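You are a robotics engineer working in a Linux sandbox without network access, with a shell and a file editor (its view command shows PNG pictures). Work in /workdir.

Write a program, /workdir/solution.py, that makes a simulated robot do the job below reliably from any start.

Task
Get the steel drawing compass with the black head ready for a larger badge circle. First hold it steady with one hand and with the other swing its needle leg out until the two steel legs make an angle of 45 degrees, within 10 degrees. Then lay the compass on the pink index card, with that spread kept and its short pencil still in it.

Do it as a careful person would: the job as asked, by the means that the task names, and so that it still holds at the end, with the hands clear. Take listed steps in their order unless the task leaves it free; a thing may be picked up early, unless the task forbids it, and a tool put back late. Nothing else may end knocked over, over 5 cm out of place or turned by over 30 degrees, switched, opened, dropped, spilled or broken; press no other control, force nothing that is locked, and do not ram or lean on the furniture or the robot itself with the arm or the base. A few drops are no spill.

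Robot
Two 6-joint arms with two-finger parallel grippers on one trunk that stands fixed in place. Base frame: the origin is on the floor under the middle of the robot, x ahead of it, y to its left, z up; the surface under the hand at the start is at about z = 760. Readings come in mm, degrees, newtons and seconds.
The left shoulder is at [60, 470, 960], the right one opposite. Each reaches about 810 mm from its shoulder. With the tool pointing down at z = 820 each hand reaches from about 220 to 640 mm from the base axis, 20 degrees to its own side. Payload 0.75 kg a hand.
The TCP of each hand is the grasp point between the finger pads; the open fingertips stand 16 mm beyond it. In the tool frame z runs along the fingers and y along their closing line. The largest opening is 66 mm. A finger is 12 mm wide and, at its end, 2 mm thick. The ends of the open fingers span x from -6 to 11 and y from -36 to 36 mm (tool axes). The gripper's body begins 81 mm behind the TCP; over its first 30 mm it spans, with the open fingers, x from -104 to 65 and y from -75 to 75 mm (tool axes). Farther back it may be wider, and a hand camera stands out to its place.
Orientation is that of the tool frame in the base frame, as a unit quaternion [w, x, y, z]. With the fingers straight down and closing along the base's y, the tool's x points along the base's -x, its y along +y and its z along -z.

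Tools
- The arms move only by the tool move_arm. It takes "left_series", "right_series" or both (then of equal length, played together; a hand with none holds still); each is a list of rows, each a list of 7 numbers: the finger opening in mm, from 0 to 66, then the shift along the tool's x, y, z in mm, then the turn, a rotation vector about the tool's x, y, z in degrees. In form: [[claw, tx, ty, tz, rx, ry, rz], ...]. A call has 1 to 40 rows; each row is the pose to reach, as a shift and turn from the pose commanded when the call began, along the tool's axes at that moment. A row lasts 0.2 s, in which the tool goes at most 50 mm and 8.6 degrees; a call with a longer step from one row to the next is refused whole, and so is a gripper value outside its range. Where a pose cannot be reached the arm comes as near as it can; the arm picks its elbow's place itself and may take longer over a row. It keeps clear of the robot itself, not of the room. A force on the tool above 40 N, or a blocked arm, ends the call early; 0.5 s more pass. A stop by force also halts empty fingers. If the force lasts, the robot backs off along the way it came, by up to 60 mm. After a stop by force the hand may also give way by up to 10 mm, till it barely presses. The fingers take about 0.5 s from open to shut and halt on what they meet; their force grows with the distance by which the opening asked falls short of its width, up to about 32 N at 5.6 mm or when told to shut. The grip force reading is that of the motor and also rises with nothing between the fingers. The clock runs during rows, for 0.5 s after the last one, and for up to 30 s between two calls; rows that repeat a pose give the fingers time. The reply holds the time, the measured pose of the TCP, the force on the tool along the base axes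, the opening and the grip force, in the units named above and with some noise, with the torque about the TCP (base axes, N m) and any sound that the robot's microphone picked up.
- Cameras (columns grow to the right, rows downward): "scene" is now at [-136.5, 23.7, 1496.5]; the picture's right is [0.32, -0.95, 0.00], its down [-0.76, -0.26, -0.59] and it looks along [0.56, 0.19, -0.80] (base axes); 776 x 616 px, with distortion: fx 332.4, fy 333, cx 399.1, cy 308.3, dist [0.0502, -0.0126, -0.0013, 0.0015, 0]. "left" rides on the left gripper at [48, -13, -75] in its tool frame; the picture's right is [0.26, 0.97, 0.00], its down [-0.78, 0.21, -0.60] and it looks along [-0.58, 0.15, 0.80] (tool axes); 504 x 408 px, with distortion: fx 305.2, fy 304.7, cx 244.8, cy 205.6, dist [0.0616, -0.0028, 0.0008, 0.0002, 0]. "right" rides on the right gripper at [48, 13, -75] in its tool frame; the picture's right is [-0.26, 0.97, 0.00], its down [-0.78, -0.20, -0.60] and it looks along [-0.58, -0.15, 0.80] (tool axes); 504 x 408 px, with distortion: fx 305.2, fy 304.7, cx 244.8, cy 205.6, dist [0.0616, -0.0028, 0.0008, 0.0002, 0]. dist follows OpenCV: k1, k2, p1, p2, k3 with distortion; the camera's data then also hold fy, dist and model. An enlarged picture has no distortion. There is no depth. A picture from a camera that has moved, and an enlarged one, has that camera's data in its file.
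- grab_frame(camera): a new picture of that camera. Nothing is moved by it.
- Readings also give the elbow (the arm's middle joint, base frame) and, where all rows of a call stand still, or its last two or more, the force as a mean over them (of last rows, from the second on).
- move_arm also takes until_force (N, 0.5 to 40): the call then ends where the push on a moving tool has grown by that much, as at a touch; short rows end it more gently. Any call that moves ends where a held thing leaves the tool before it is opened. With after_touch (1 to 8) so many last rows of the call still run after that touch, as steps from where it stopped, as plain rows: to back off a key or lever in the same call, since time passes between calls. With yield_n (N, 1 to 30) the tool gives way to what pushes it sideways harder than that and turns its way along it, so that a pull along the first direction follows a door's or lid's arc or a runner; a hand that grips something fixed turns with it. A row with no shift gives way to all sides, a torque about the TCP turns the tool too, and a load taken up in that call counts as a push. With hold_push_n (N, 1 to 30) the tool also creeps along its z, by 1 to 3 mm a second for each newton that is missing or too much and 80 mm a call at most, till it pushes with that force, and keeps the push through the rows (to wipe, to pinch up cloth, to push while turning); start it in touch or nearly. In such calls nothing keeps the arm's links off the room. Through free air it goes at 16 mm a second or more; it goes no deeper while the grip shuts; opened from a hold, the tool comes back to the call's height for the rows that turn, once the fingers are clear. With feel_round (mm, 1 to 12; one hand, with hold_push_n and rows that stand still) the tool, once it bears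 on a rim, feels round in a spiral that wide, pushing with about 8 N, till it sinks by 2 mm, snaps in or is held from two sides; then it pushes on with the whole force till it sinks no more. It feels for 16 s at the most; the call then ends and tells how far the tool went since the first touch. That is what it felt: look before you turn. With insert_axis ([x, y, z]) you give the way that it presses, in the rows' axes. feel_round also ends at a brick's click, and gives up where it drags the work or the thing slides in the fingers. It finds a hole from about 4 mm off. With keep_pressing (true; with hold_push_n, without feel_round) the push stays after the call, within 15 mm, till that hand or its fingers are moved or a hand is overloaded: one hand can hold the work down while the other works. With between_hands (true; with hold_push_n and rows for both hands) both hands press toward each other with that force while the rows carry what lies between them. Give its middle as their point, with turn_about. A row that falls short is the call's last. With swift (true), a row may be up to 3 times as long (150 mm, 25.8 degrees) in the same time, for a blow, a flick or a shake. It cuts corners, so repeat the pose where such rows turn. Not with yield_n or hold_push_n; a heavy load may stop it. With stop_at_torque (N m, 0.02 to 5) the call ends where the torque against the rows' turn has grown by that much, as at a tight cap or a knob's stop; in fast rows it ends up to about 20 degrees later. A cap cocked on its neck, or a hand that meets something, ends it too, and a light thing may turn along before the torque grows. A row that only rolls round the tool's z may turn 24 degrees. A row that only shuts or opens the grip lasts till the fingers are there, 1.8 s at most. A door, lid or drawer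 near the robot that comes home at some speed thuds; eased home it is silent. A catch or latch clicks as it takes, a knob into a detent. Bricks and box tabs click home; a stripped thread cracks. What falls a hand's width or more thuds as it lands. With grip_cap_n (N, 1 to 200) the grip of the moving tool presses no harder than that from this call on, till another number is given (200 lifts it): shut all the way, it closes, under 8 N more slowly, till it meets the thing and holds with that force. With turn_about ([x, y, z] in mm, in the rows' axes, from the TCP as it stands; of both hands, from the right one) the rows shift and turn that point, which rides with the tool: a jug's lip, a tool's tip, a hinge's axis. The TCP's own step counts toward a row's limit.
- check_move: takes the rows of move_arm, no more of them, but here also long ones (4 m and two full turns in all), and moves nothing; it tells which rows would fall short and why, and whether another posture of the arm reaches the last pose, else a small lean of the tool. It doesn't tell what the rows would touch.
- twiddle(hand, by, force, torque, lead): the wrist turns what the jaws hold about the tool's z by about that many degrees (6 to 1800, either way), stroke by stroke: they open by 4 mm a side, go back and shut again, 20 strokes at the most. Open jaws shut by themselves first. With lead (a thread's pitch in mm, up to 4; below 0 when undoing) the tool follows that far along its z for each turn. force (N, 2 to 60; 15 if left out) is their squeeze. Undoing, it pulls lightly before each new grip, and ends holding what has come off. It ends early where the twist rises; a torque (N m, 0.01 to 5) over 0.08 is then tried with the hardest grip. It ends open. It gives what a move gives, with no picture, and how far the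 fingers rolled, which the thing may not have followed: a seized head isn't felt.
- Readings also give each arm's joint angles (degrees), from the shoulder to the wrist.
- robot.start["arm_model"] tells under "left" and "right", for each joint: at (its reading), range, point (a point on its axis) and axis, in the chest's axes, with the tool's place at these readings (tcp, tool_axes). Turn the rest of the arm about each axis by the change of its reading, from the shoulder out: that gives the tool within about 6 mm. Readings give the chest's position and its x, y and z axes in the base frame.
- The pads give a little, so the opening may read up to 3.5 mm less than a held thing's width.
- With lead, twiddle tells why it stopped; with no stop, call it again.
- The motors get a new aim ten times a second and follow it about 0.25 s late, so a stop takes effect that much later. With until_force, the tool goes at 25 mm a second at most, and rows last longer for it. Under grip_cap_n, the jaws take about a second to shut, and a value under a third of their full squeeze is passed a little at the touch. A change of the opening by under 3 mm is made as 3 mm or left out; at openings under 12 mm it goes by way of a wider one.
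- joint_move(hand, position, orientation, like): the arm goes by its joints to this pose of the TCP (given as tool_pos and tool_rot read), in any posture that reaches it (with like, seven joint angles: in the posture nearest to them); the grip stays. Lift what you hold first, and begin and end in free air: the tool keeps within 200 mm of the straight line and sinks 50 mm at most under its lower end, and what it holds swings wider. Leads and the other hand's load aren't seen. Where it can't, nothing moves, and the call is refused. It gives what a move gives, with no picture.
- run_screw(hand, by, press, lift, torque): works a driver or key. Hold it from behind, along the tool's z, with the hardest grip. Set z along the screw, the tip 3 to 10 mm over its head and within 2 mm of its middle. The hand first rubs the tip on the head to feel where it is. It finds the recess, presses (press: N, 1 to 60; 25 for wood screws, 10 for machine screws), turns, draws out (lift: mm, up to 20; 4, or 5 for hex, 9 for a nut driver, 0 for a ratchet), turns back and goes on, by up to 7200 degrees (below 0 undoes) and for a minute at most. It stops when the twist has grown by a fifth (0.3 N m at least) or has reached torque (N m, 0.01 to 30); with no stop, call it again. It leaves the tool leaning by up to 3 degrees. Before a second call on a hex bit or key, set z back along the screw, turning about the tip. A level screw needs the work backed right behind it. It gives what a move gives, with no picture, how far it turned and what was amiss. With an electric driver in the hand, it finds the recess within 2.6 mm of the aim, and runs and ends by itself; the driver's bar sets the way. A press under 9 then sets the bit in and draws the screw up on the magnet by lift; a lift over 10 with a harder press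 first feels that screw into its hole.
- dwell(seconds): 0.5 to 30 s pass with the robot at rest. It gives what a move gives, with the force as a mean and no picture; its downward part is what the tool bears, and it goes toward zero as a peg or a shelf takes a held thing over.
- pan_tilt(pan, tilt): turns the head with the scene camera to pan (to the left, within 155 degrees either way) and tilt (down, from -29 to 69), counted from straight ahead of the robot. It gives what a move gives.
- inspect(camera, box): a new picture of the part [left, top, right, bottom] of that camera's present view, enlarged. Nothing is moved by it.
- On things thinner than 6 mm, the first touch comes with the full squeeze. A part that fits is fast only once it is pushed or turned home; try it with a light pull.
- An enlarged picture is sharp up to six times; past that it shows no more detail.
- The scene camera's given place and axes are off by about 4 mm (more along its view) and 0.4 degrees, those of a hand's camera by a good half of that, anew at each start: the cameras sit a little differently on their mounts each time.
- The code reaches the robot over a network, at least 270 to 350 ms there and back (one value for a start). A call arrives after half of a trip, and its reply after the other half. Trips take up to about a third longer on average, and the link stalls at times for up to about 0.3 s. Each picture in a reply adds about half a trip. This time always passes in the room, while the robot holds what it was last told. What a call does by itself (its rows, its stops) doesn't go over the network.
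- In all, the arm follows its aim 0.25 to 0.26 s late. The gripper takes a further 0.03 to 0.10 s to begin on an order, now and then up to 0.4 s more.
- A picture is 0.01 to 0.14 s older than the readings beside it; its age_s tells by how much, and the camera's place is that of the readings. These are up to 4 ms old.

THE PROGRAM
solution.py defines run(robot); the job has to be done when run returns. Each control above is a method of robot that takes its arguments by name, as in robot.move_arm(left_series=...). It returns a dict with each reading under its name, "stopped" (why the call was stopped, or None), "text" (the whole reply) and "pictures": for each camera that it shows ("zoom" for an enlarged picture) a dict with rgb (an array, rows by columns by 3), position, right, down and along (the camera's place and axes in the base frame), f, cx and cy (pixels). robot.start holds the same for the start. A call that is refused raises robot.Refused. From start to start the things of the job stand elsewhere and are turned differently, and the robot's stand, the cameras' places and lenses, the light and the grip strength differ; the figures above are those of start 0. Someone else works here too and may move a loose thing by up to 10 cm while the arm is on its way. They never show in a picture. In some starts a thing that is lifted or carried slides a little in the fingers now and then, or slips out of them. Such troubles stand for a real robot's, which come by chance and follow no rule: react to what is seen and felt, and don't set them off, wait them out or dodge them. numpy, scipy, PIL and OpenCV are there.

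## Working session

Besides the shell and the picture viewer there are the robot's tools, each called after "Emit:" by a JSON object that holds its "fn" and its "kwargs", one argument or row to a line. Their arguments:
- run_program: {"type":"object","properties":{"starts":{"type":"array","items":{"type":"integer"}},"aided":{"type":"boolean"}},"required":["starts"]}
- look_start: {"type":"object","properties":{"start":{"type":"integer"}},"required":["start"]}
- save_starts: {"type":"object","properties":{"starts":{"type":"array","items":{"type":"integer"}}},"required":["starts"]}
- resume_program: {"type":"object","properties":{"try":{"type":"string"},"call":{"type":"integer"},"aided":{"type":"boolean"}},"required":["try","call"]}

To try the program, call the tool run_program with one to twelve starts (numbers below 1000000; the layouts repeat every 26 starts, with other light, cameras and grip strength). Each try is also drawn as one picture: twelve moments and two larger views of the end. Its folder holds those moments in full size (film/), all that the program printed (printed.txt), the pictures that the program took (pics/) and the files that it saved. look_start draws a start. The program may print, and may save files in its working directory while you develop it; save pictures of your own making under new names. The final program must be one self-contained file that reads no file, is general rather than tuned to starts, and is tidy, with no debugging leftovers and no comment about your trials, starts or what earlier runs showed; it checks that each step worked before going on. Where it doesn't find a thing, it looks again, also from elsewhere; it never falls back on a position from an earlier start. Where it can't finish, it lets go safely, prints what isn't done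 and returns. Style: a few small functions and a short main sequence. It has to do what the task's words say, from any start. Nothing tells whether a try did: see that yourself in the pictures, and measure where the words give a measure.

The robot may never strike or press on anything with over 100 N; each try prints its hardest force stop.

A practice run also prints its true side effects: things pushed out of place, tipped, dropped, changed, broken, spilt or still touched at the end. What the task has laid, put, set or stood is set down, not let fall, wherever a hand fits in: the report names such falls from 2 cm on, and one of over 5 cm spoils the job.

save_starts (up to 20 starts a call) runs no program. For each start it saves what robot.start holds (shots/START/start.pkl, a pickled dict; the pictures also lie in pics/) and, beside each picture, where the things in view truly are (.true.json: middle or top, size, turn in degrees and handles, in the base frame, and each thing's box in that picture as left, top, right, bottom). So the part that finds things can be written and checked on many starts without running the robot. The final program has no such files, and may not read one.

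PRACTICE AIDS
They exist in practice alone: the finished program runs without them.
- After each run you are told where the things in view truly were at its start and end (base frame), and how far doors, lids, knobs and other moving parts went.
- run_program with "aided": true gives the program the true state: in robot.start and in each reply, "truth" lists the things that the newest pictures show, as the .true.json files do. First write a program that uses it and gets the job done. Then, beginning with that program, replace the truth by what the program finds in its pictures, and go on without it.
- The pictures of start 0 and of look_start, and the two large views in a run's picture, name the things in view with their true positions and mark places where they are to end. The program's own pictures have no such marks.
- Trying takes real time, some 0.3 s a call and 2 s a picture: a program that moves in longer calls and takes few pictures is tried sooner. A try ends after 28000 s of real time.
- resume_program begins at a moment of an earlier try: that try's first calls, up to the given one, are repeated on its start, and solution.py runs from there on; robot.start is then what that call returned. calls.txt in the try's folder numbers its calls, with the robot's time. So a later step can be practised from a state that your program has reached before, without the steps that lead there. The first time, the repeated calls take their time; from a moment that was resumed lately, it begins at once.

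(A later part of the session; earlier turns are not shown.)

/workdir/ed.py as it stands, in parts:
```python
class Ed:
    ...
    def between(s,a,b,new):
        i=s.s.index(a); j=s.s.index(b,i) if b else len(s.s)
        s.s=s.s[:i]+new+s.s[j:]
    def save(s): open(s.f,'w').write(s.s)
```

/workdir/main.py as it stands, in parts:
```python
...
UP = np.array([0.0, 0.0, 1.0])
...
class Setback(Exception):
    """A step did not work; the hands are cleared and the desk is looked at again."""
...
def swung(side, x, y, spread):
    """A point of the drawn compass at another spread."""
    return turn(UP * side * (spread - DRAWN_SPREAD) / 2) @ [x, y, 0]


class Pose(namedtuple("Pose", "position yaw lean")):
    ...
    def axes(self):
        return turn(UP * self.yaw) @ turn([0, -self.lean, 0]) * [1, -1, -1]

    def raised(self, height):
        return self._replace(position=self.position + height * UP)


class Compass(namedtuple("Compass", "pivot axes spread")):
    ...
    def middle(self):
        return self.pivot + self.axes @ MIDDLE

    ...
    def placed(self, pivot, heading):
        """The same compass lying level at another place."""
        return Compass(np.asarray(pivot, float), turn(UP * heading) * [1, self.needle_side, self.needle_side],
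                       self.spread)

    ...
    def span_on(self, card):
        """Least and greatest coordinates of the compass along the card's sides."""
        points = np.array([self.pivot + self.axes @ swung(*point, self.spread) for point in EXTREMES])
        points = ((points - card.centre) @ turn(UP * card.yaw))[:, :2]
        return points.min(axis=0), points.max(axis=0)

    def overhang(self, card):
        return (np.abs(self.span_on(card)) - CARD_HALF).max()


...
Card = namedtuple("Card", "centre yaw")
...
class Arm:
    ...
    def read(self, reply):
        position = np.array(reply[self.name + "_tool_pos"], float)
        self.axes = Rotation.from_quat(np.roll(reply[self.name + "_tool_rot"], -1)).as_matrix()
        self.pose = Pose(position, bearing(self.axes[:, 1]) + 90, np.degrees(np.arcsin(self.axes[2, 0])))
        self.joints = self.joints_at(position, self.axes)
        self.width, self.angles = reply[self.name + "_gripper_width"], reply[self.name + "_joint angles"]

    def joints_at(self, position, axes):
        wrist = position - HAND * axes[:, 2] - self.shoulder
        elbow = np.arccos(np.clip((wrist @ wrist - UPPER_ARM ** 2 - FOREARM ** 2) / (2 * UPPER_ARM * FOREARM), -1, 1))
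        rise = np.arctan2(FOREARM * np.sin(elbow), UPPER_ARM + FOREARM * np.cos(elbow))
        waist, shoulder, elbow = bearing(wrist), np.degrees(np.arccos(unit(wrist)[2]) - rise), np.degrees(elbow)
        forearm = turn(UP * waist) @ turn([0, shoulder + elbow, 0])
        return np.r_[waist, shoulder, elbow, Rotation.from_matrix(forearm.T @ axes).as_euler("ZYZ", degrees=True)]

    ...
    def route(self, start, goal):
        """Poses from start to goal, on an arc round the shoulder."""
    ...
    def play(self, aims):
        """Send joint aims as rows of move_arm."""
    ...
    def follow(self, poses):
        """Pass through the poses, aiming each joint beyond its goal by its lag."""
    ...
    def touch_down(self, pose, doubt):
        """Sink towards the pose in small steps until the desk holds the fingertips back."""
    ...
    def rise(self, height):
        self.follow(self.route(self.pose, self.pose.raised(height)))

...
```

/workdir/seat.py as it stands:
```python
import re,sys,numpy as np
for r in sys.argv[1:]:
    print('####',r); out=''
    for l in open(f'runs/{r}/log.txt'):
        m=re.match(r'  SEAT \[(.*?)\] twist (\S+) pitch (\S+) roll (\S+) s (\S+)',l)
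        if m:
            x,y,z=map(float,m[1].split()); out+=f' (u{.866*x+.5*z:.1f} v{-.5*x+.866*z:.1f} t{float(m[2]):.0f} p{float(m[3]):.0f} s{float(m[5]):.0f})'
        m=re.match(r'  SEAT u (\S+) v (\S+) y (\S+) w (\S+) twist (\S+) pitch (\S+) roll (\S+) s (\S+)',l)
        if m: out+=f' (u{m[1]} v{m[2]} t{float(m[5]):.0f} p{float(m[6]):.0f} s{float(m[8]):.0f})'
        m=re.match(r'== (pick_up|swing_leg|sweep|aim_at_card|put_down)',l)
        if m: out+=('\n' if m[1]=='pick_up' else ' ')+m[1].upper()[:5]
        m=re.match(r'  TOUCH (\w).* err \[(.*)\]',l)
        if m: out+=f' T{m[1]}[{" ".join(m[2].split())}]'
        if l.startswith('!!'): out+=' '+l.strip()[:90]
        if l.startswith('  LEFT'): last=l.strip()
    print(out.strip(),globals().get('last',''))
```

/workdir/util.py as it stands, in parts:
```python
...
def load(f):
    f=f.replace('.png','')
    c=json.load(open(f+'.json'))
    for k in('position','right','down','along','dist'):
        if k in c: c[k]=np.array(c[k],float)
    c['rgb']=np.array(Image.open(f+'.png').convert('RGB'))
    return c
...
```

View /workdir/runs/015_start40/film.png

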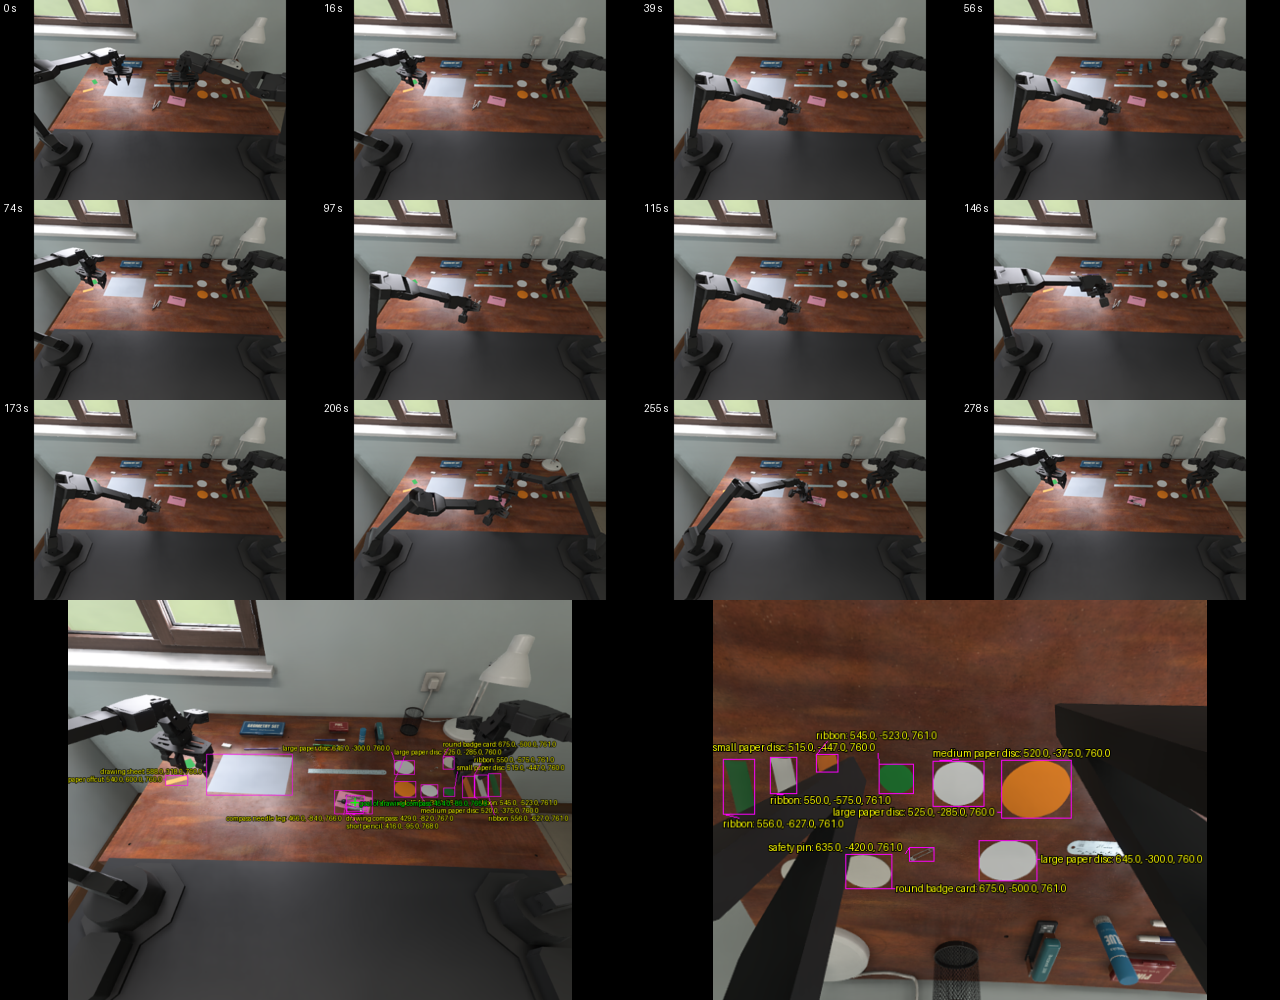

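View /workdir/runs/015_start40/pics/206_zoom.png

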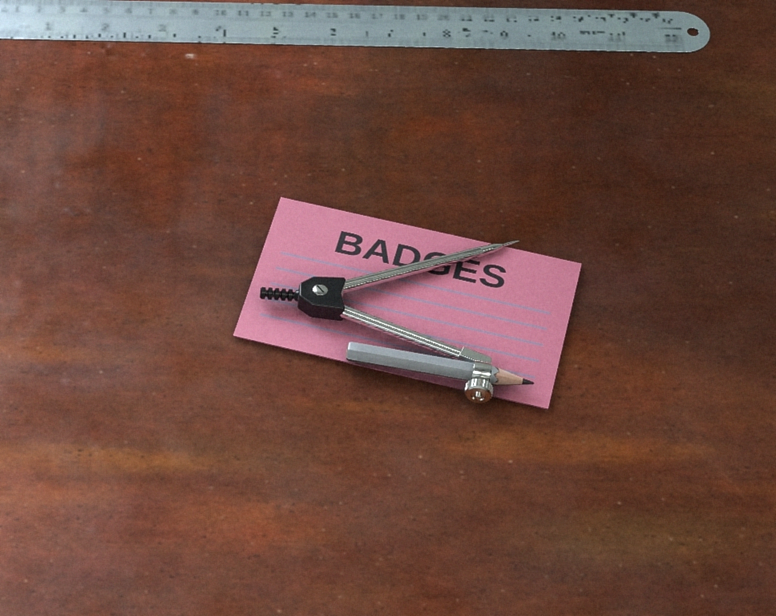

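View /workdir/runs/015_start40/pics/184_left.png

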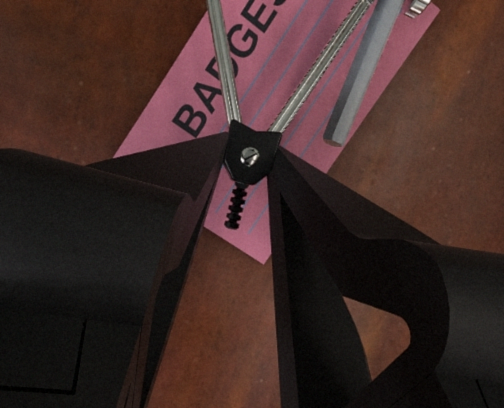

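```bash
cd /workdir; cat > t5.py <<'E'
exec(open('main.py').read())
np.set_printoptions(precision=1,suppress=True)
card=Card(np.array([0,0,760.]),0)
for h in range(-32,33,4):
    c=Compass(np.zeros(3),np.eye(3),45.).placed([0,0,765],h)
    c=c._replace(pivot=c.pivot-[*np.mean(c.span_on(card),axis=0),0])
    body=c.pivot+c.axes@swung(-1,25,-12,45)
    print(h, round(c.overhang(card),1), c.middle[:2], body[:2], c.pivot[:2])
E
python t5.py; grep -h TRUTH runs/014_start0/log.txt | tail -1; cat ed.py; python - <<'E'
import json,glob
f=sorted(glob.glob('/workdir/shots/0/pics/*scene*.true.json'))[0]
d=json.load(open(f))
for t in (d if isinstance(d,list) else d.get('things',d)):
    if any(k in str(t.get('name')) for k in('compass','short pencil','index card')): print(t)
E
```

```text
-32 6.4 [-9.4  9.3] [-20.   4.] [-29.4  30.1]
-28 3.9 [-7.8  9.9] [-18.    3.8] [-29.2  29.2]
-24 1.1 [-6.2 10.3] [-16.    3.6] [-28.9  28.1]
-20 -1.8 [-4.6 10.8] [-13.9   3.4] [-28.5  26.9]
-16 -2.4 [-2.9 10.1] [-11.7   2.1] [-27.9  24.5]
-12 -1.2 [-1.3  7.4] [-9.5 -1.2] [-27.2  20.1]
-8 -0.1 [0.4 4.7] [-7.2 -4.4] [-26.4  15.6]
-4 0.8 [2. 2.] [-4.8 -7.6] [-25.4  11. ]
0 1.4 [ 1.7 -0.7] [ -4.5 -10.8] [-26.3   6.3]
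4 1.9 [ 0.8 -3.4] [ -4.6 -14. ] [-27.6   1.6]
8 2.3 [-0.  -6.1] [ -4.7 -17. ] [-28.7  -3.1]
12 2.4 [-0.9 -8.8] [ -4.8 -20. ] [-29.7  -7.8]
16 2.3 [ -1.7 -11.4] [ -4.9 -22.9] [-30.6 -12.4]
20 3.0 [ -2.5 -13. ] [ -4.9 -24.7] [-31.3 -16. ]
24 4.4 [ -3.4 -13.7] [ -4.9 -25.5] [-31.8 -18.7]
28 5.5 [ -4.2 -14.3] [ -4.9 -26.1] [-32.2 -21.2]
32 6.5 [ -5.  -14.8] [ -4.9 -26.7] [-32.4 -23.7]
      TRUTH [379.0, -81.0, 768.0] [0.03, -0.04, 1.0] 46.3 [[383.0, -131.0, 765.0]]
class Ed:
    def __init__(s,f='main.py'): s.f=f; s.s=open(f).read()
    def rep(s,a,b):
        assert s.s.count(a)==1,(s.s.count(a),a)
        s.s=s.s.replace(a,b)
    def between(s,a,b,new):
        i=s.s.index(a); j=s.s.index(b,i) if b else len(s.s)
        s.s=s.s[:i]+new+s.s[j:]
    def save(s): open(s.f,'w').write(s.s)
{'name': 'drawing compass', 'centre': [462.0, 7.0, 765.0], 'size': [46.0, 66.0, 10.0], 'yaw': -90.0, 'tilt': 5, 'foot_top_z': [757.0, 773.0], 'box': [468, 294, 487, 307]}
{'name': 'compass needle leg', 'centre': [469.0, 27.0, 764.0], 'handles': [[480.0, 25.0, 763.0]], 'moves': 'turns', 'axis': [0.05, 0.07, 1.0], 'pivot': [430.0, 30.0, 765.0], 'now': 23.6, 'shut_open': [6.0, 90.0], 'box': [464, 287, 474, 305]}
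{'name': 'index card', 'centre': [331.0, -35.0, 761.0], 'size': [127.0, 76.0, 2.0], 'yaw': -107.0, 'tilt': 0, 'foot_top_z': [760.0, 762.0], 'box': [452, 323, 511, 371]}
{'name': 'short pencil', 'centre': [474.0, -6.0, 766.0], 'size': [74.0, 8.0, 7.0], 'yaw': -15.0, 'tilt': 5, 'foot_top_z': [761.0, 770.0], 'box': [474, 291, 486, 309]}
{'name': 'compass head', 'centre': [430.0, 30.0, 765.0], 'moves': 'turns', 'axis': [0.05, 0.07, 1.0], 'pivot': [430.0, 30.0, 765.0], 'now': 11.8, 'shut_open': [0.0, 48.0], 'box': [459, 304, 468, 315]}
```

```bash
cd /workdir; cp main.py main_v2.py; python - <<'E'
from ed import Ed
e=Ed()
e.between('    def touch_down(self, pose, doubt):','    def rise(self',
'''    def touch_down(self, pose, doubt):
        """Sink towards the pose in small steps until the desk holds the fingertips back, then ease the press."""
        self.follow(self.route(self.pose, pose.raised(doubt)))
        start, lag = self.pose, self.aim - self.joints_at(self.pose.position, pose.axes)
        for depth in np.arange(2, 2 * doubt + 16, 2):
            before = self.pose.position[2]
            self.play([self.joints_at(start.position - depth * UP, pose.axes) + lag])
            if self.pose.position[2] > max(before - 1, start.position[2] - depth + 3):
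                self.desk_z = self.pose.position[2] - 15.5
                self.play([self.joints_at(start.position - (depth - 8) * UP, pose.axes) + lag])
                return
        raise Setback("no desk under the fingers")

''')
e.save()
E
cat main.py dbg.py > solution.py
```

```text
(no output)
```

Emit:
{"fn": "run_program", "kwargs": {
  "starts": [36,40,10,12]
}}

```text
start 36: the program ran to its end; ended at 145 s after 93 calls; force stops 0; side effects: none; picture: runs/016_start36/film.png
truly, at the start (base frame, mm): drawing compass middle [412.0, 57.0, 765.0], turned -90.0 degrees; compass needle leg middle [419.0, 77.0, 764.0], turned to 23.6 degrees (shut 6.0, open 90.0); index card middle [421.0, -122.0, 761.0], turned -86.0 degrees; compass head middle [380.0, 80.0, 765.0], turned to 11.8 degrees (shut 0.0, open 48.0); large paper disc middle [525.0, -285.0, 760.0], its own corners [[497.0, -257.0, 760.0], [497.0, -313.0, 760.0], [553.0, -313.0, 760.0], [554.0, -257.0, 760.0]], 100% lying open; short pencil middle [424.0, 44.0, 766.0], turned -15.0 degrees; steel ruler middle [611.0, -66.0, 760.0], turned -90.0 degrees; medium paper disc middle [520.0, -375.0, 760.0], its own corners [[493.0, -362.0, 760.0], [507.0, -402.0, 760.0], [547.0, -388.0, 760.0], [533.0, -348.0, 760.0]], 100% lying open; large paper disc middle [645.0, -300.0, 760.0], its own corners [[612.0, -277.0, 760.0], [622.0, -332.0, 760.0], [677.0, -323.0, 760.0], [668.0, -267.0, 760.0]], 100% lying open; small paper disc middle [515.0, -447.0, 760.0], its own corners [[495.0, -445.0, 760.0], [513.0, -467.0, 760.0], [535.0, -449.0, 760.0], [517.0, -427.0, 760.0]], 100% lying open; glue cap middle [770.0, -130.0, 838.0], turned -90.0 degrees; drawing sheet middle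 [588.0, 318.0, 760.0], its own corners [[487.0, 469.0, 760.0], [479.0, 172.0, 760.0], [689.0, 167.0, 760.0], [697.0, 464.0, 760.0]], 100% lying open; glue stick middle [770.0, -130.0, 803.0], turned -90.0 degrees; pen cap middle [740.0, -36.0, 765.0], turned 2.0 degrees; glue stick knob middle [770.0, -130.0, 765.0], turned to -0.0 degrees (shut 0.0, open 180.0); pen cap middle [764.0, -40.0, 765.0], turned -3.0 degrees
truly, at the end (base frame, mm): drawing compass middle [409.0, -124.0, 767.0], turned -162.0 degrees; compass needle leg middle [445.0, -117.0, 766.0], turned to 47.4 degrees (shut 6.0, open 90.0); index card middle [426.0, -122.0, 761.0], turned -86.0 degrees; medium paper disc middle [520.0, -375.0, 760.0], its own corners [[493.0, -362.0, 760.0], [507.0, -402.0, 760.0], [547.0, -388.0, 760.0], [533.0, -348.0, 760.0]], 100% lying open; small paper disc middle [515.0, -447.0, 760.0], its own corners [[495.0, -445.0, 760.0], [513.0, -467.0, 760.0], [535.0, -449.0, 760.0], [517.0, -427.0, 760.0]], 100% lying open; large paper disc middle [525.0, -285.0, 760.0], its own corners [[497.0, -257.0, 760.0], [497.0, -313.0, 760.0], [553.0, -313.0, 760.0], [554.0, -257.0, 760.0]], 100% lying open; ribbon middle [545.0, -523.0, 761.0], its own corners [[487.0, -510.0, 760.0], [489.0, -531.0, 760.0], [602.0, -534.0, 760.0], [600.0, -513.0, 760.0]], 100% lying open; drawing sheet middle [588.0, 318.0, 760.0], its own corners [[487.0, 469.0, 760.0], [479.0, 172.0, 760.0], [689.0, 167.0, 760.0], [697.0, 464.0, 760.0]], 100% lying open; compass clamp nut middle [393.0, -156.0, 768.0], turned to 0.0 degrees (shut 0.0, open 180.0); short pencil middle [401.0, -139.0, 768.0], turned -86.0 degrees; ribbon middle [550.0, -575.0, 761.0], its own corners [[494.0, -559.0,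 760.0], [495.0, -580.0, 760.0], [606.0, -591.0, 760.0], [606.0, -569.0, 760.0]], 100% lying open; safety pin middle [635.0, -420.0, 761.0], turned -55.0 degrees; paper offcut middle [540.0, 600.0, 760.0], its own corners [[513.0, 629.0, 760.0], [545.0, 561.0, 760.0], [567.0, 571.0, 760.0], [535.0, 639.0, 760.0]], 100% lying open; large paper disc middle [645.0, -300.0, 760.0], its own corners [[612.0, -277.0, 760.0], [622.0, -332.0, 760.0], [677.0, -323.0, 760.0], [668.0, -267.0, 760.0]], 100% lying open; ribbon middle [556.0, -627.0, 761.0], its own corners [[501.0, -607.0, 760.0], [500.0, -628.0, 761.0], [611.0, -646.0, 760.0], [612.0, -625.0, 760.0]], 100% lying open; compass head middle [422.0, -86.0, 768.0], turned to 23.7 degrees (shut 0.0, open 48.0)
truly, parts that move: compass needle leg turns from 6 (shut) to 90 (open) degrees: 23.6 at the start, 23.6 to 47.4 on the way, 47.4 at the end; compass head turns from 0 (shut) to 48 (open) degrees: 11.8 at the start, 11.8 to 23.7 on the way, 23.7 at the end; glue stick knob turns from 0 (shut) to 180 (open) degrees: -0 at the start, -0 to -0 on the way, -0 at the end; compass clamp nut turns from 0 (shut) to 180 (open) degrees: 0 at the start, 0 to 0 on the way, 0 at the end
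Done: the compass lies on the card, spread to 44 degrees.

start 40: the program ran to its end; ended at 145 s after 91 calls; force stops 0; side effects: none; picture: runs/016_start40/film.png
truly, at the start (base frame, mm): drawing compass middle [412.0, 57.0, 765.0], turned -90.0 degrees; compass needle leg middle [419.0, 77.0, 764.0], turned to 23.6 degrees (shut 6.0, open 90.0); index card middle [454.0, -85.0, 761.0], turned -105.0 degrees; drawing sheet middle [588.0, 318.0, 760.0], its own corners [[487.0, 469.0, 760.0], [479.0, 172.0, 760.0], [689.0, 167.0, 760.0], [697.0, 464.0, 760.0]], 100% lying open; compass head middle [380.0, 80.0, 765.0], turned to 11.8 degrees (shut 0.0, open 48.0); short pencil middle [424.0, 44.0, 766.0], turned -15.0 degrees; steel ruler middle [611.0, -66.0, 760.0], turned -90.0 degrees; large paper disc middle [525.0, -285.0, 760.0], its own corners [[497.0, -257.0, 760.0], [497.0, -313.0, 760.0], [553.0, -313.0, 760.0], [554.0, -257.0, 760.0]], 100% lying open; long pencil middle [735.0, 300.0, 764.0], turned -86.0 degrees; paper offcut middle [540.0, 600.0, 760.0], its own corners [[513.0, 629.0, 760.0], [545.0, 561.0, 760.0], [567.0, 571.0, 760.0], [535.0, 639.0, 760.0]], 100% lying open; medium paper disc middle [520.0, -375.0, 760.0], its own corners [[493.0, -362.0, 760.0], [507.0, -402.0, 760.0], [547.0, -388.0, 760.0], [533.0, -348.0, 760.0]], 100% lying open; eraser middle [745.0, 460.0, 766.0], turned -104.0 degrees; paper offcut middle [635.0, 585.0, 760.0], its own corners [[647.0, 615.0, 760.0], [603.0, 578.0, 760.0], [623.0, 554.0, 760.0], [667.0, 592.0, 760.0]], 100% lying open; sketch pen middle [737.0, 21.0, 765.0], turned 2.0 degrees; large paper disc middle [645.0, -300.0, 760.0], its own corners [[612.0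, -277.0, 760.0], [622.0, -332.0, 760.0], [677.0, -323.0, 760.0], [668.0, -267.0, 760.0]], 100% lying open
truly, at the end (base frame, mm): drawing compass middle [431.0, -82.0, 767.0], turned -174.0 degrees; compass needle leg middle [467.0, -83.0, 766.0], turned to 46.2 degrees (shut 6.0, open 90.0); index card middle [453.0, -84.0, 761.0], turned -104.0 degrees; medium paper disc middle [520.0, -375.0, 760.0], its own corners [[493.0, -362.0, 760.0], [507.0, -402.0, 760.0], [547.0, -388.0, 760.0], [533.0, -348.0, 760.0]], 100% lying open; small paper disc middle [515.0, -447.0, 760.0], its own corners [[495.0, -445.0, 760.0], [513.0, -467.0, 760.0], [535.0, -449.0, 760.0], [517.0, -427.0, 760.0]], 100% lying open; large paper disc middle [525.0, -285.0, 760.0], its own corners [[497.0, -257.0, 760.0], [497.0, -313.0, 760.0], [553.0, -313.0, 760.0], [554.0, -257.0, 760.0]], 100% lying open; ribbon middle [545.0, -523.0, 761.0], its own corners [[487.0, -510.0, 760.0], [489.0, -531.0, 760.0], [602.0, -534.0, 760.0], [600.0, -513.0, 760.0]], 100% lying open; drawing sheet middle [588.0, 318.0, 760.0], its own corners [[487.0, 469.0, 760.0], [479.0, 172.0, 760.0], [689.0, 167.0, 760.0], [697.0, 464.0, 760.0]], 100% lying open; ribbon middle [550.0, -575.0, 761.0], its own corners [[494.0, -559.0, 760.0], [495.0, -580.0, 760.0], [606.0, -591.0, 760.0], [606.0, -569.0, 760.0]], 100% lying open; safety pin middle [635.0, -420.0, 761.0], turned -55.0 degrees; paper offcut middle [540.0, 600.0, 760.0], its own corners [[513.0, 629.0, 760.0], [545.0, 561.0, 760.0], [567.0, 571.0, 760.0], [535.0, 639.0, 760.0]], 100% lying open; compass clamp nut middle [409.0, -110.0, 768.0], turned to 0.0 degrees (shut 0.0, open 180.0); large paper disc middle [645.0, -300.0, 760.0], its own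 corners [[612.0, -277.0, 760.0], [622.0, -332.0, 760.0], [677.0, -323.0, 760.0], [668.0, -267.0, 760.0]], 100% lying open; short pencil middle [419.0, -95.0, 768.0], turned -99.0 degrees; ribbon middle [556.0, -627.0, 761.0], its own corners [[501.0, -607.0, 760.0], [500.0, -628.0, 761.0], [611.0, -646.0, 760.0], [612.0, -625.0, 760.0]], 100% lying open; round badge card middle [675.0, -500.0, 761.0], turned -90.0 degrees
truly, parts that move: compass needle leg turns from 6 (shut) to 90 (open) degrees: 23.6 at the start, 23.6 to 46.2 on the way, 46.2 at the end; compass head turns from 0 (shut) to 48 (open) degrees: 11.8 at the start, 11.8 to 23.1 on the way, 23.1 at the end; compass clamp nut turns from 0 (shut) to 180 (open) degrees: 0 at the start, 0 to 0 on the way, 0 at the end; glue stick knob turns from 0 (shut) to 180 (open) degrees: -0 at the start, -0 to -0 on the way, -0 at the end
Done: the compass lies on the card, spread to 42 degrees.

start 10: the program ran to its end; ended at 132 s after 86 calls; force stops 0; side effects: none; picture: runs/016_start10/film.png
truly, at the start (base frame, mm): drawing compass middle [412.0, 57.0, 765.0], turned -90.0 degrees; compass needle leg middle [419.0, 77.0, 764.0], turned to 23.6 degrees (shut 6.0, open 90.0); index card middle [421.0, -122.0, 761.0], turned -86.0 degrees; compass head middle [380.0, 80.0, 765.0], turned to 11.8 degrees (shut 0.0, open 48.0); short pencil middle [424.0, 44.0, 766.0], turned -15.0 degrees; compass clamp nut middle [438.0, 31.0, 766.0], turned to 0.0 degrees (shut 0.0, open 180.0); drawing sheet middle [588.0, 318.0, 760.0], its own corners [[487.0, 469.0, 760.0], [479.0, 172.0, 760.0], [689.0, 167.0, 760.0], [697.0, 464.0, 760.0]], 100% lying open; large paper disc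 middle [525.0, -285.0, 760.0], its own corners [[497.0, -257.0, 760.0], [497.0, -313.0, 760.0], [553.0, -313.0, 760.0], [554.0, -256.0, 760.0]], 100% lying open; steel ruler middle [611.0, -66.0, 760.0], turned -90.0 degrees; long pencil middle [735.0, 300.0, 764.0], turned -86.0 degrees; medium paper disc middle [520.0, -375.0, 760.0], its own corners [[493.0, -362.0, 760.0], [507.0, -402.0, 760.0], [547.0, -388.0, 760.0], [533.0, -348.0, 760.0]], 100% lying open; sketch pen middle [737.0, 21.0, 765.0], turned 2.0 degrees; paper offcut middle [540.0, 600.0, 760.0], its own corners [[513.0, 629.0, 760.0], [545.0, 561.0, 760.0], [567.0, 571.0, 760.0], [535.0, 639.0, 760.0]], 100% lying open
truly, at the end (base frame, mm): drawing compass middle [404.0, -125.0, 767.0], turned -153.0 degrees; compass needle leg middle [438.0, -113.0, 766.0], turned to 46.9 degrees (shut 6.0, open 90.0); index card middle [424.0, -122.0, 761.0], turned -86.0 degrees; medium paper disc middle [520.0, -375.0, 760.0], its own corners [[493.0, -362.0, 760.0], [507.0, -402.0, 760.0], [547.0, -388.0, 760.0], [533.0, -348.0, 760.0]], 100% lying open; small paper disc middle [515.0, -447.0, 760.0], its own corners [[496.0, -445.0, 760.0], [513.0, -467.0, 760.0], [535.0, -449.0, 760.0], [517.0, -427.0, 760.0]], 100% lying open; large paper disc middle [525.0, -285.0, 760.0], its own corners [[497.0, -257.0, 760.0], [497.0, -313.0, 760.0], [553.0, -313.0, 760.0], [554.0, -256.0, 760.0]], 100% lying open; ribbon middle [545.0, -523.0, 761.0], its own corners [[488.0, -510.0, 760.0], [489.0, -531.0, 760.0], [602.0, -534.0, 760.0], [600.0, -513.0, 760.0]], 100% lying open; drawing sheet middle [588.0, 318.0, 760.0], its own corners [[487.0, 469.0, 760.0], [479.0, 172.0, 760.0], [689.0, 167.0, 760.0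], [697.0, 464.0, 760.0]], 100% lying open; compass clamp nut middle [393.0, -159.0, 768.0], turned to 0.0 degrees (shut 0.0, open 180.0); short pencil middle [398.0, -142.0, 768.0], turned -77.0 degrees; ribbon middle [550.0, -575.0, 761.0], its own corners [[494.0, -559.0, 760.0], [495.0, -580.0, 760.0], [606.0, -591.0, 760.0], [606.0, -569.0, 760.0]], 100% lying open; safety pin middle [635.0, -420.0, 761.0], turned -55.0 degrees; paper offcut middle [540.0, 600.0, 760.0], its own corners [[513.0, 629.0, 760.0], [545.0, 561.0, 760.0], [567.0, 571.0, 760.0], [535.0, 639.0, 760.0]], 100% lying open; large paper disc middle [645.0, -300.0, 760.0], its own corners [[612.0, -277.0, 760.0], [622.0, -332.0, 760.0], [678.0, -323.0, 760.0], [668.0, -267.0, 760.0]], 100% lying open; ribbon middle [556.0, -627.0, 761.0], its own corners [[501.0, -607.0, 760.0], [500.0, -628.0, 761.0], [611.0, -645.0, 760.0], [612.0, -625.0, 760.0]], 100% lying open; compass head middle [410.0, -85.0, 768.0], turned to 23.5 degrees (shut 0.0, open 48.0)
truly, parts that move: compass needle leg turns from 6 (shut) to 90 (open) degrees: 23.6 at the start, 23.6 to 46.9 on the way, 46.9 at the end; compass head turns from 0 (shut) to 48 (open) degrees: 11.8 at the start, 11.8 to 23.5 on the way, 23.5 at the end; compass clamp nut turns from 0 (shut) to 180 (open) degrees: 0 at the start, 0 to 0 on the way, 0 at the end; glue stick knob turns from 0 (shut) to 180 (open) degrees: -0 at the start, -0 to -0 on the way, -0 at the end
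Done: the compass lies on the card, spread to 43 degrees.

start 12: the program ran to its end; ended at 128 s after 92 calls; force stops 0; side effects: none; picture: runs/016_start12/film.png
truly, at the start (base frame, mm): drawing compass middle [412.0, 57.0, 765.0], turned -90.0 degrees; compass needle leg middle [419.0, 77.0, 764.0], turned to 23.6 degrees (shut 6.0, open 90.0); index card middle [333.0, -170.0, 761.0], turned -45.0 degrees; compass head middle [380.0, 80.0, 765.0], turned to 11.8 degrees (shut 0.0, open 48.0); short pencil middle [424.0, 44.0, 766.0], turned -15.0 degrees; compass clamp nut middle [438.0, 31.0, 766.0], turned to 0.0 degrees (shut 0.0, open 180.0); drawing sheet middle [588.0, 318.0, 760.0], its own corners [[487.0, 469.0, 760.0], [479.0, 172.0, 760.0], [689.0, 167.0, 760.0], [697.0, 464.0, 760.0]], 100% lying open; large paper disc middle [525.0, -285.0, 760.0], its own corners [[497.0, -257.0, 760.0], [497.0, -313.0, 760.0], [553.0, -313.0, 760.0], [554.0, -257.0, 760.0]], 100% lying open; steel ruler middle [611.0, -66.0, 760.0], turned -90.0 degrees; medium paper disc middle [520.0, -375.0, 760.0], its own corners [[493.0, -362.0, 760.0], [507.0, -402.0, 760.0], [547.0, -388.0, 760.0], [533.0, -348.0, 760.0]], 100% lying open; long pencil middle [735.0, 300.0, 764.0], turned -86.0 degrees; large paper disc middle [645.0, -300.0, 760.0], its own corners [[612.0, -277.0, 760.0], [622.0, -332.0, 760.0], [677.0, -323.0, 760.0], [668.0, -267.0, 760.0]], 100% lying open
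truly, at the end (base frame, mm): drawing compass middle [351.0, -99.0, 767.0], turned -135.0 degrees; compass needle leg middle [379.0, -78.0, 766.0], turned to 46.0 degrees (shut 6.0, open 90.0); index card middle [358.0, -93.0, 761.0], turned -45.0 degrees; medium paper disc middle [520.0, -375.0, 760.0], its own corners [[493.0, -362.0, 760.0], [507.0, -402.0, 760.0], [547.0, -388.0, 760.0], [533.0, -348.0, 760.0]], 100% lying open; small paper disc middle [515.0, -447.0, 760.0], its own corners [[495.0, -445.0, 760.0], [513.0, -467.0, 760.0], [535.0, -449.0, 760.0], [517.0, -427.0, 760.0]], 100% lying open; large paper disc middle [525.0, -285.0, 760.0], its own corners [[497.0, -257.0, 760.0], [497.0, -313.0, 760.0], [553.0, -313.0, 760.0], [554.0, -257.0, 760.0]], 100% lying open; ribbon middle [545.0, -523.0, 761.0], its own corners [[487.0, -510.0, 760.0], [489.0, -531.0, 760.0], [602.0, -534.0, 760.0], [600.0, -513.0, 760.0]], 100% lying open; drawing sheet middle [588.0, 318.0, 760.0], its own corners [[487.0, 469.0, 760.0], [479.0, 172.0, 760.0], [689.0, 167.0, 760.0], [697.0, 464.0, 760.0]], 100% lying open; compass clamp nut middle [351.0, -136.0, 768.0], turned to 0.0 degrees (shut 0.0, open 180.0); ribbon middle [550.0, -575.0, 761.0], its own corners [[494.0, -559.0, 760.0], [495.0, -580.0, 760.0], [606.0, -591.0, 760.0], [606.0, -569.0, 760.0]], 100% lying open; safety pin middle [635.0, -420.0, 761.0], turned -55.0 degrees; paper offcut middle [540.0, 600.0, 760.0], its own corners [[513.0, 629.0, 760.0], [545.0, 561.0, 760.0], [567.0, 571.0, 760.0], [535.0, 639.0, 760.0]], 100% lying open; short pencil middle [350.0, -117.0, 768.0], turned -59.0 degrees; large paper disc middle [645.0, -300.0, 760.0], its own corners [[612.0, -277.0, 760.0], [622.0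, -332.0, 760.0], [677.0, -323.0, 760.0], [668.0, -267.0, 760.0]], 100% lying open; ribbon middle [556.0, -627.0, 761.0], its own corners [[501.0, -607.0, 760.0], [500.0, -628.0, 761.0], [611.0, -646.0, 760.0], [612.0, -625.0, 760.0]], 100% lying open; round badge card middle [675.0, -500.0, 761.0], turned -90.0 degrees
truly, parts that move: compass needle leg turns from 6 (shut) to 90 (open) degrees: 23.6 at the start, 23.6 to 46 on the way, 46 at the end; compass head turns from 0 (shut) to 48 (open) degrees: 11.8 at the start, 11.8 to 23 on the way, 23 at the end; compass clamp nut turns from 0 (shut) to 180 (open) degrees: 0 at the start, 0 to 0 on the way, 0 at the end; glue stick knob turns from 0 (shut) to 180 (open) degrees: -0 at the start, -0 to -0 on the way, -0 at the end
Done: the compass lies on the card, spread to 43 degrees.
```

```bash
cd /workdir; python seat.py 016_start36 016_start40 016_start10 016_start12; for s in 36 40 10 12; do echo $s; grep -B3 -A2 TOUCH runs/016_start$s/log.txt | grep -v "SEAT\|^--" | cut -c1-110; done
```

```text
#### 016_start36
PICK_ Tl[-0.8 0. 3.6] (u10.5 v13.0 t-1 p-4 s20) (u10.4 v11.7 t1 p-4 s20) SWING (u10.9 v11.2 t1 p-3 s20) SWEEP (u11.0 v10.5 t-0 p-3 s32) (u11.0 v10.3 t-0 p-3 s43) (u11.0 v10.1 t-0 p-3 s46) (u11.1 v9.8 t-0 p-2 s46) AIM_A (u11.2 v10.7 t-1 p-2 s46) PUT_D Tl[0.2 2.9 -2.1] LEFT None overhang 2.5
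#### 016_start40
PICK_ Tl[0.8 -1.9 3.7] (u8.5 v13.0 t-0 p-2 s20) (u9.6 v10.8 t-1 p-0 s20) SWING (u10.3 v10.5 t-1 p0 s20) SWEEP (u10.5 v10.2 t-1 p1 s26) (u10.3 v10.1 t-2 p0 s44) (u10.3 v10.1 t-2 p0 s44) AIM_A (u10.5 v10.4 t-2 p2 s44) PUT_D Tl[1.9 0.2 3.9] LEFT None overhang 3.0
#### 016_start10
PICK_ Tl[-1.1 -2. 3.8] (u10.0 v13.2 t-1 p-5 s20) (u10.4 v11.0 t-1 p-3 s20) SWING (u11.0 v10.2 t-1 p-3 s20) SWEEP (u11.1 v9.9 t-1 p-2 s31) (u11.1 v8.9 t-1 p-1 s45) (u11.1 v8.5 t-1 p-1 s45) AIM_A (u13.3 v10.7 t-2 p0 s45) PUT_D Tl[0.1 -0.2 -1.4] LEFT None overhang 1.6
#### 016_start12
PICK_ Tl[1.7 -1.7 1.7] (u7.8 v11.1 t0 p0 s20) (u9.8 v9.5 t-2 p1 s20) SWING (u9.9 v9.0 t-2 p-0 s20) SWEEP (u10.1 v10.4 t-2 p2 s24) (u9.9 v9.9 t-2 p2 s44) (u9.9 v9.9 t-2 p2 s44) AIM_A (u9.7 v9.6 t-2 p2 s44) (u10.2 v9.6 t-2 p2 s44) PUT_D Tl[-0.2 -1.3 4.6] LEFT None overhang 0.7
36
    21 37.9 ml [370.9  78.5 777. ] q [  58   34  104  -48   24 -102] F [-4  1 12] w 30.4  
    22 38.9 ml [371.   78.  777.3] q [  58   34  105  -49   23 -101] F [-5  3 14] w 30.4  
    23 40.0 ml [370.8  78.5 777.1] q [  58   34  105  -48   23 -103] F [0 0 4] w 29.9  
  TOUCH left [371.6  78.5 773.5] yaw -21.8 lean 30.0 err [-0.8  0.   3.6]
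    24 41.4 ml [371.3  79.5 776.6] q [  58   34  105  -47   23 -103] F [-2  2  3] w 15.3  
    82 126.1 ml [412.3 -78.5 775.3] q [ 53  59  54  21  43 140] F [-13  17   9] w 15.1  
    83 127.2 ml [412.9 -79.5 775.4] q [ 53  59  54  21  42 139] F [-8 12  8] w 15.1  
    84 128.2 ml [412.8 -79.4 775.4] q [ 53  59  54  21  43 139] F [-8  9  3] w 15.1  
  TOUCH left [412.6 -82.3 777.5] yaw -81.5 lean 30.0 err [ 0.2  2.9 -2.1]
    85 129.3 ml [411.7 -80.  775.6] q [ 53  59  54  21  43 139] F [-1 -2  2] w 30.1  
    86 130.8 ml [414.1 -82.5 811.4] q [ 53  55  54  20  45 141] F [ 15 -20  -7] w 30.2  
40
    23 40.0 ml [380.6  91.7 774.8] q [ 57  34 104 -50  26 -96] F [-7  9  9] w 30.0  
    24 41.2 ml [380.7  91.3 774.8] q [ 58  34 104 -50  26 -96] F [-9 12 12] w 30.5  
    25 42.4 ml [380.4  91.5 774.6] q [ 57  34 104 -49  26 -98] F [-1  6  1] w 30.2  
  TOUCH left [379.6  93.4 770.9] yaw -16.4 lean 30.0 err [ 0.8 -1.9  3.7]
    26 43.6 ml [380.4  91.4 774.6] q [ 57  34 104 -49  26 -98] F [-1  0  0] w 15.4  
    80 126.2 ml [453.7 -34.6 778.8] q [ 45  60  51  28  51 117] F [-12  13   8] w 15.4  
    81 127.3 ml [453.9 -35.3 778.7] q [ 45  60  51  28  51 117] F [-16  16  11] w 15.4  
    82 128.4 ml [453.9 -35.4 778.6] q [ 45  60  51  28  51 117] F [ 2 -2  5] w 15.4  
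  TOUCH left [452.  -35.6 774.7] yaw -94.3 lean 30.0 err [1.9 0.2 3.9]
    83 129.9 ml [453.7 -35.7 778.8] q [ 45  60  51  29  51 117] F [ 0  0 -1] w 30.2  
    84 131.4 ml [453.5 -36.  810.3] q [ 45  57  51  28  54 119] F [ 5 -6 -8] w 30.2  
10
    20 35.0 ml [369.7  76.6 777.3] q [  59   34  105  -49   23 -101] F [-5  6  8] w 30.1  
    21 36.0 ml [369.9  76.3 777.3] q [  59   34  105  -49   23 -100] F [-6  8 11] w 30.2  
    22 37.0 ml [369.7  76.5 777.1] q [  59   34  105  -49   23 -102] F [ 2 -1  0] w 30.0  
  TOUCH left [370.8  78.5 773.3] yaw -22.1 lean 30.0 err [-1.1 -2.   3.8]
    23 38.3 ml [369.5  76.9 776.9] q [  59   34  105  -48   23 -102] F [ 1  1 -1] w 15.3  
    75 112.6 ml [401.  -78.2 776. ] q [ 55  56  61  16  36 150] F [-5  7  8] w 15.0  
    76 113.6 ml [401.3 -78.9 776.1] q [ 55  56  60  16  36 150] F [-12  15  10] w 15.0  
    77 114.6 ml [401.5 -79.1 776.1] q [ 55  56  60  16  36 150] F [-7 10  3] w 15.0  
  TOUCH left [401.4 -78.9 777.5] yaw -74.6 lean 30.0 err [ 0.1 -0.2 -1.4]
    78 115.8 ml [400.5 -79.4 776. ] q [ 55  56  60  16  36 150] F [-3  2  2] w 30.0  
    79 117.3 ml [402.7 -79.3 808.9] q [ 55  53  60  15  40 151] F [ 1 -1 -8] w 30.0  
12
    23 38.3 ml [378.8  93.2 775.7] q [ 58  34 104 -50  27 -93] F [-4  4  8] w 30.1  
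    24 39.3 ml [378.9  93.  775.6] q [ 58  34 104 -50  27 -93] F [-9 10 11] w 29.9  
    25 40.3 ml [378.9  93.2 775.6] q [ 58  34 104 -50  27 -93] F [ 0  0 -1] w 30.1  
  TOUCH left [377.2  94.9 773.9] yaw -13.3 lean 30.0 err [ 1.7 -1.7  1.7]
    26 41.5 ml [378.6  93.2 775.5] q [ 58  34 104 -49  27 -94] F [ 1 -3  1] w 15.5  
    81 109.4 ml [350.2 -41.6 779.5] q [  63   44   84  -16   24 -154] F [0 1 7] w 15.5  
    82 110.5 ml [350.5 -42.3 779.5] q [  63   44   84  -16   23 -154] F [-4  7 10] w 15.5  
    83 111.5 ml [350.7 -42.3 779.3] q [  63   44   84  -16   23 -154] F [ 2 -3  3] w 15.5  
  TOUCH left [350.9 -41.  774.7] yaw -49.7 lean 30.0 err [-0.2 -1.3  4.6]
    84 112.7 ml [352.7 -40.5 779.7] q [  62   44   84  -16   24 -154] F [ 1 -1  3] w 30.2  
    85 114.0 ml [351.9 -40.  804.8] q [  62   41   84  -14   27 -156] F [ 0  0 -9] w 30.4  
```

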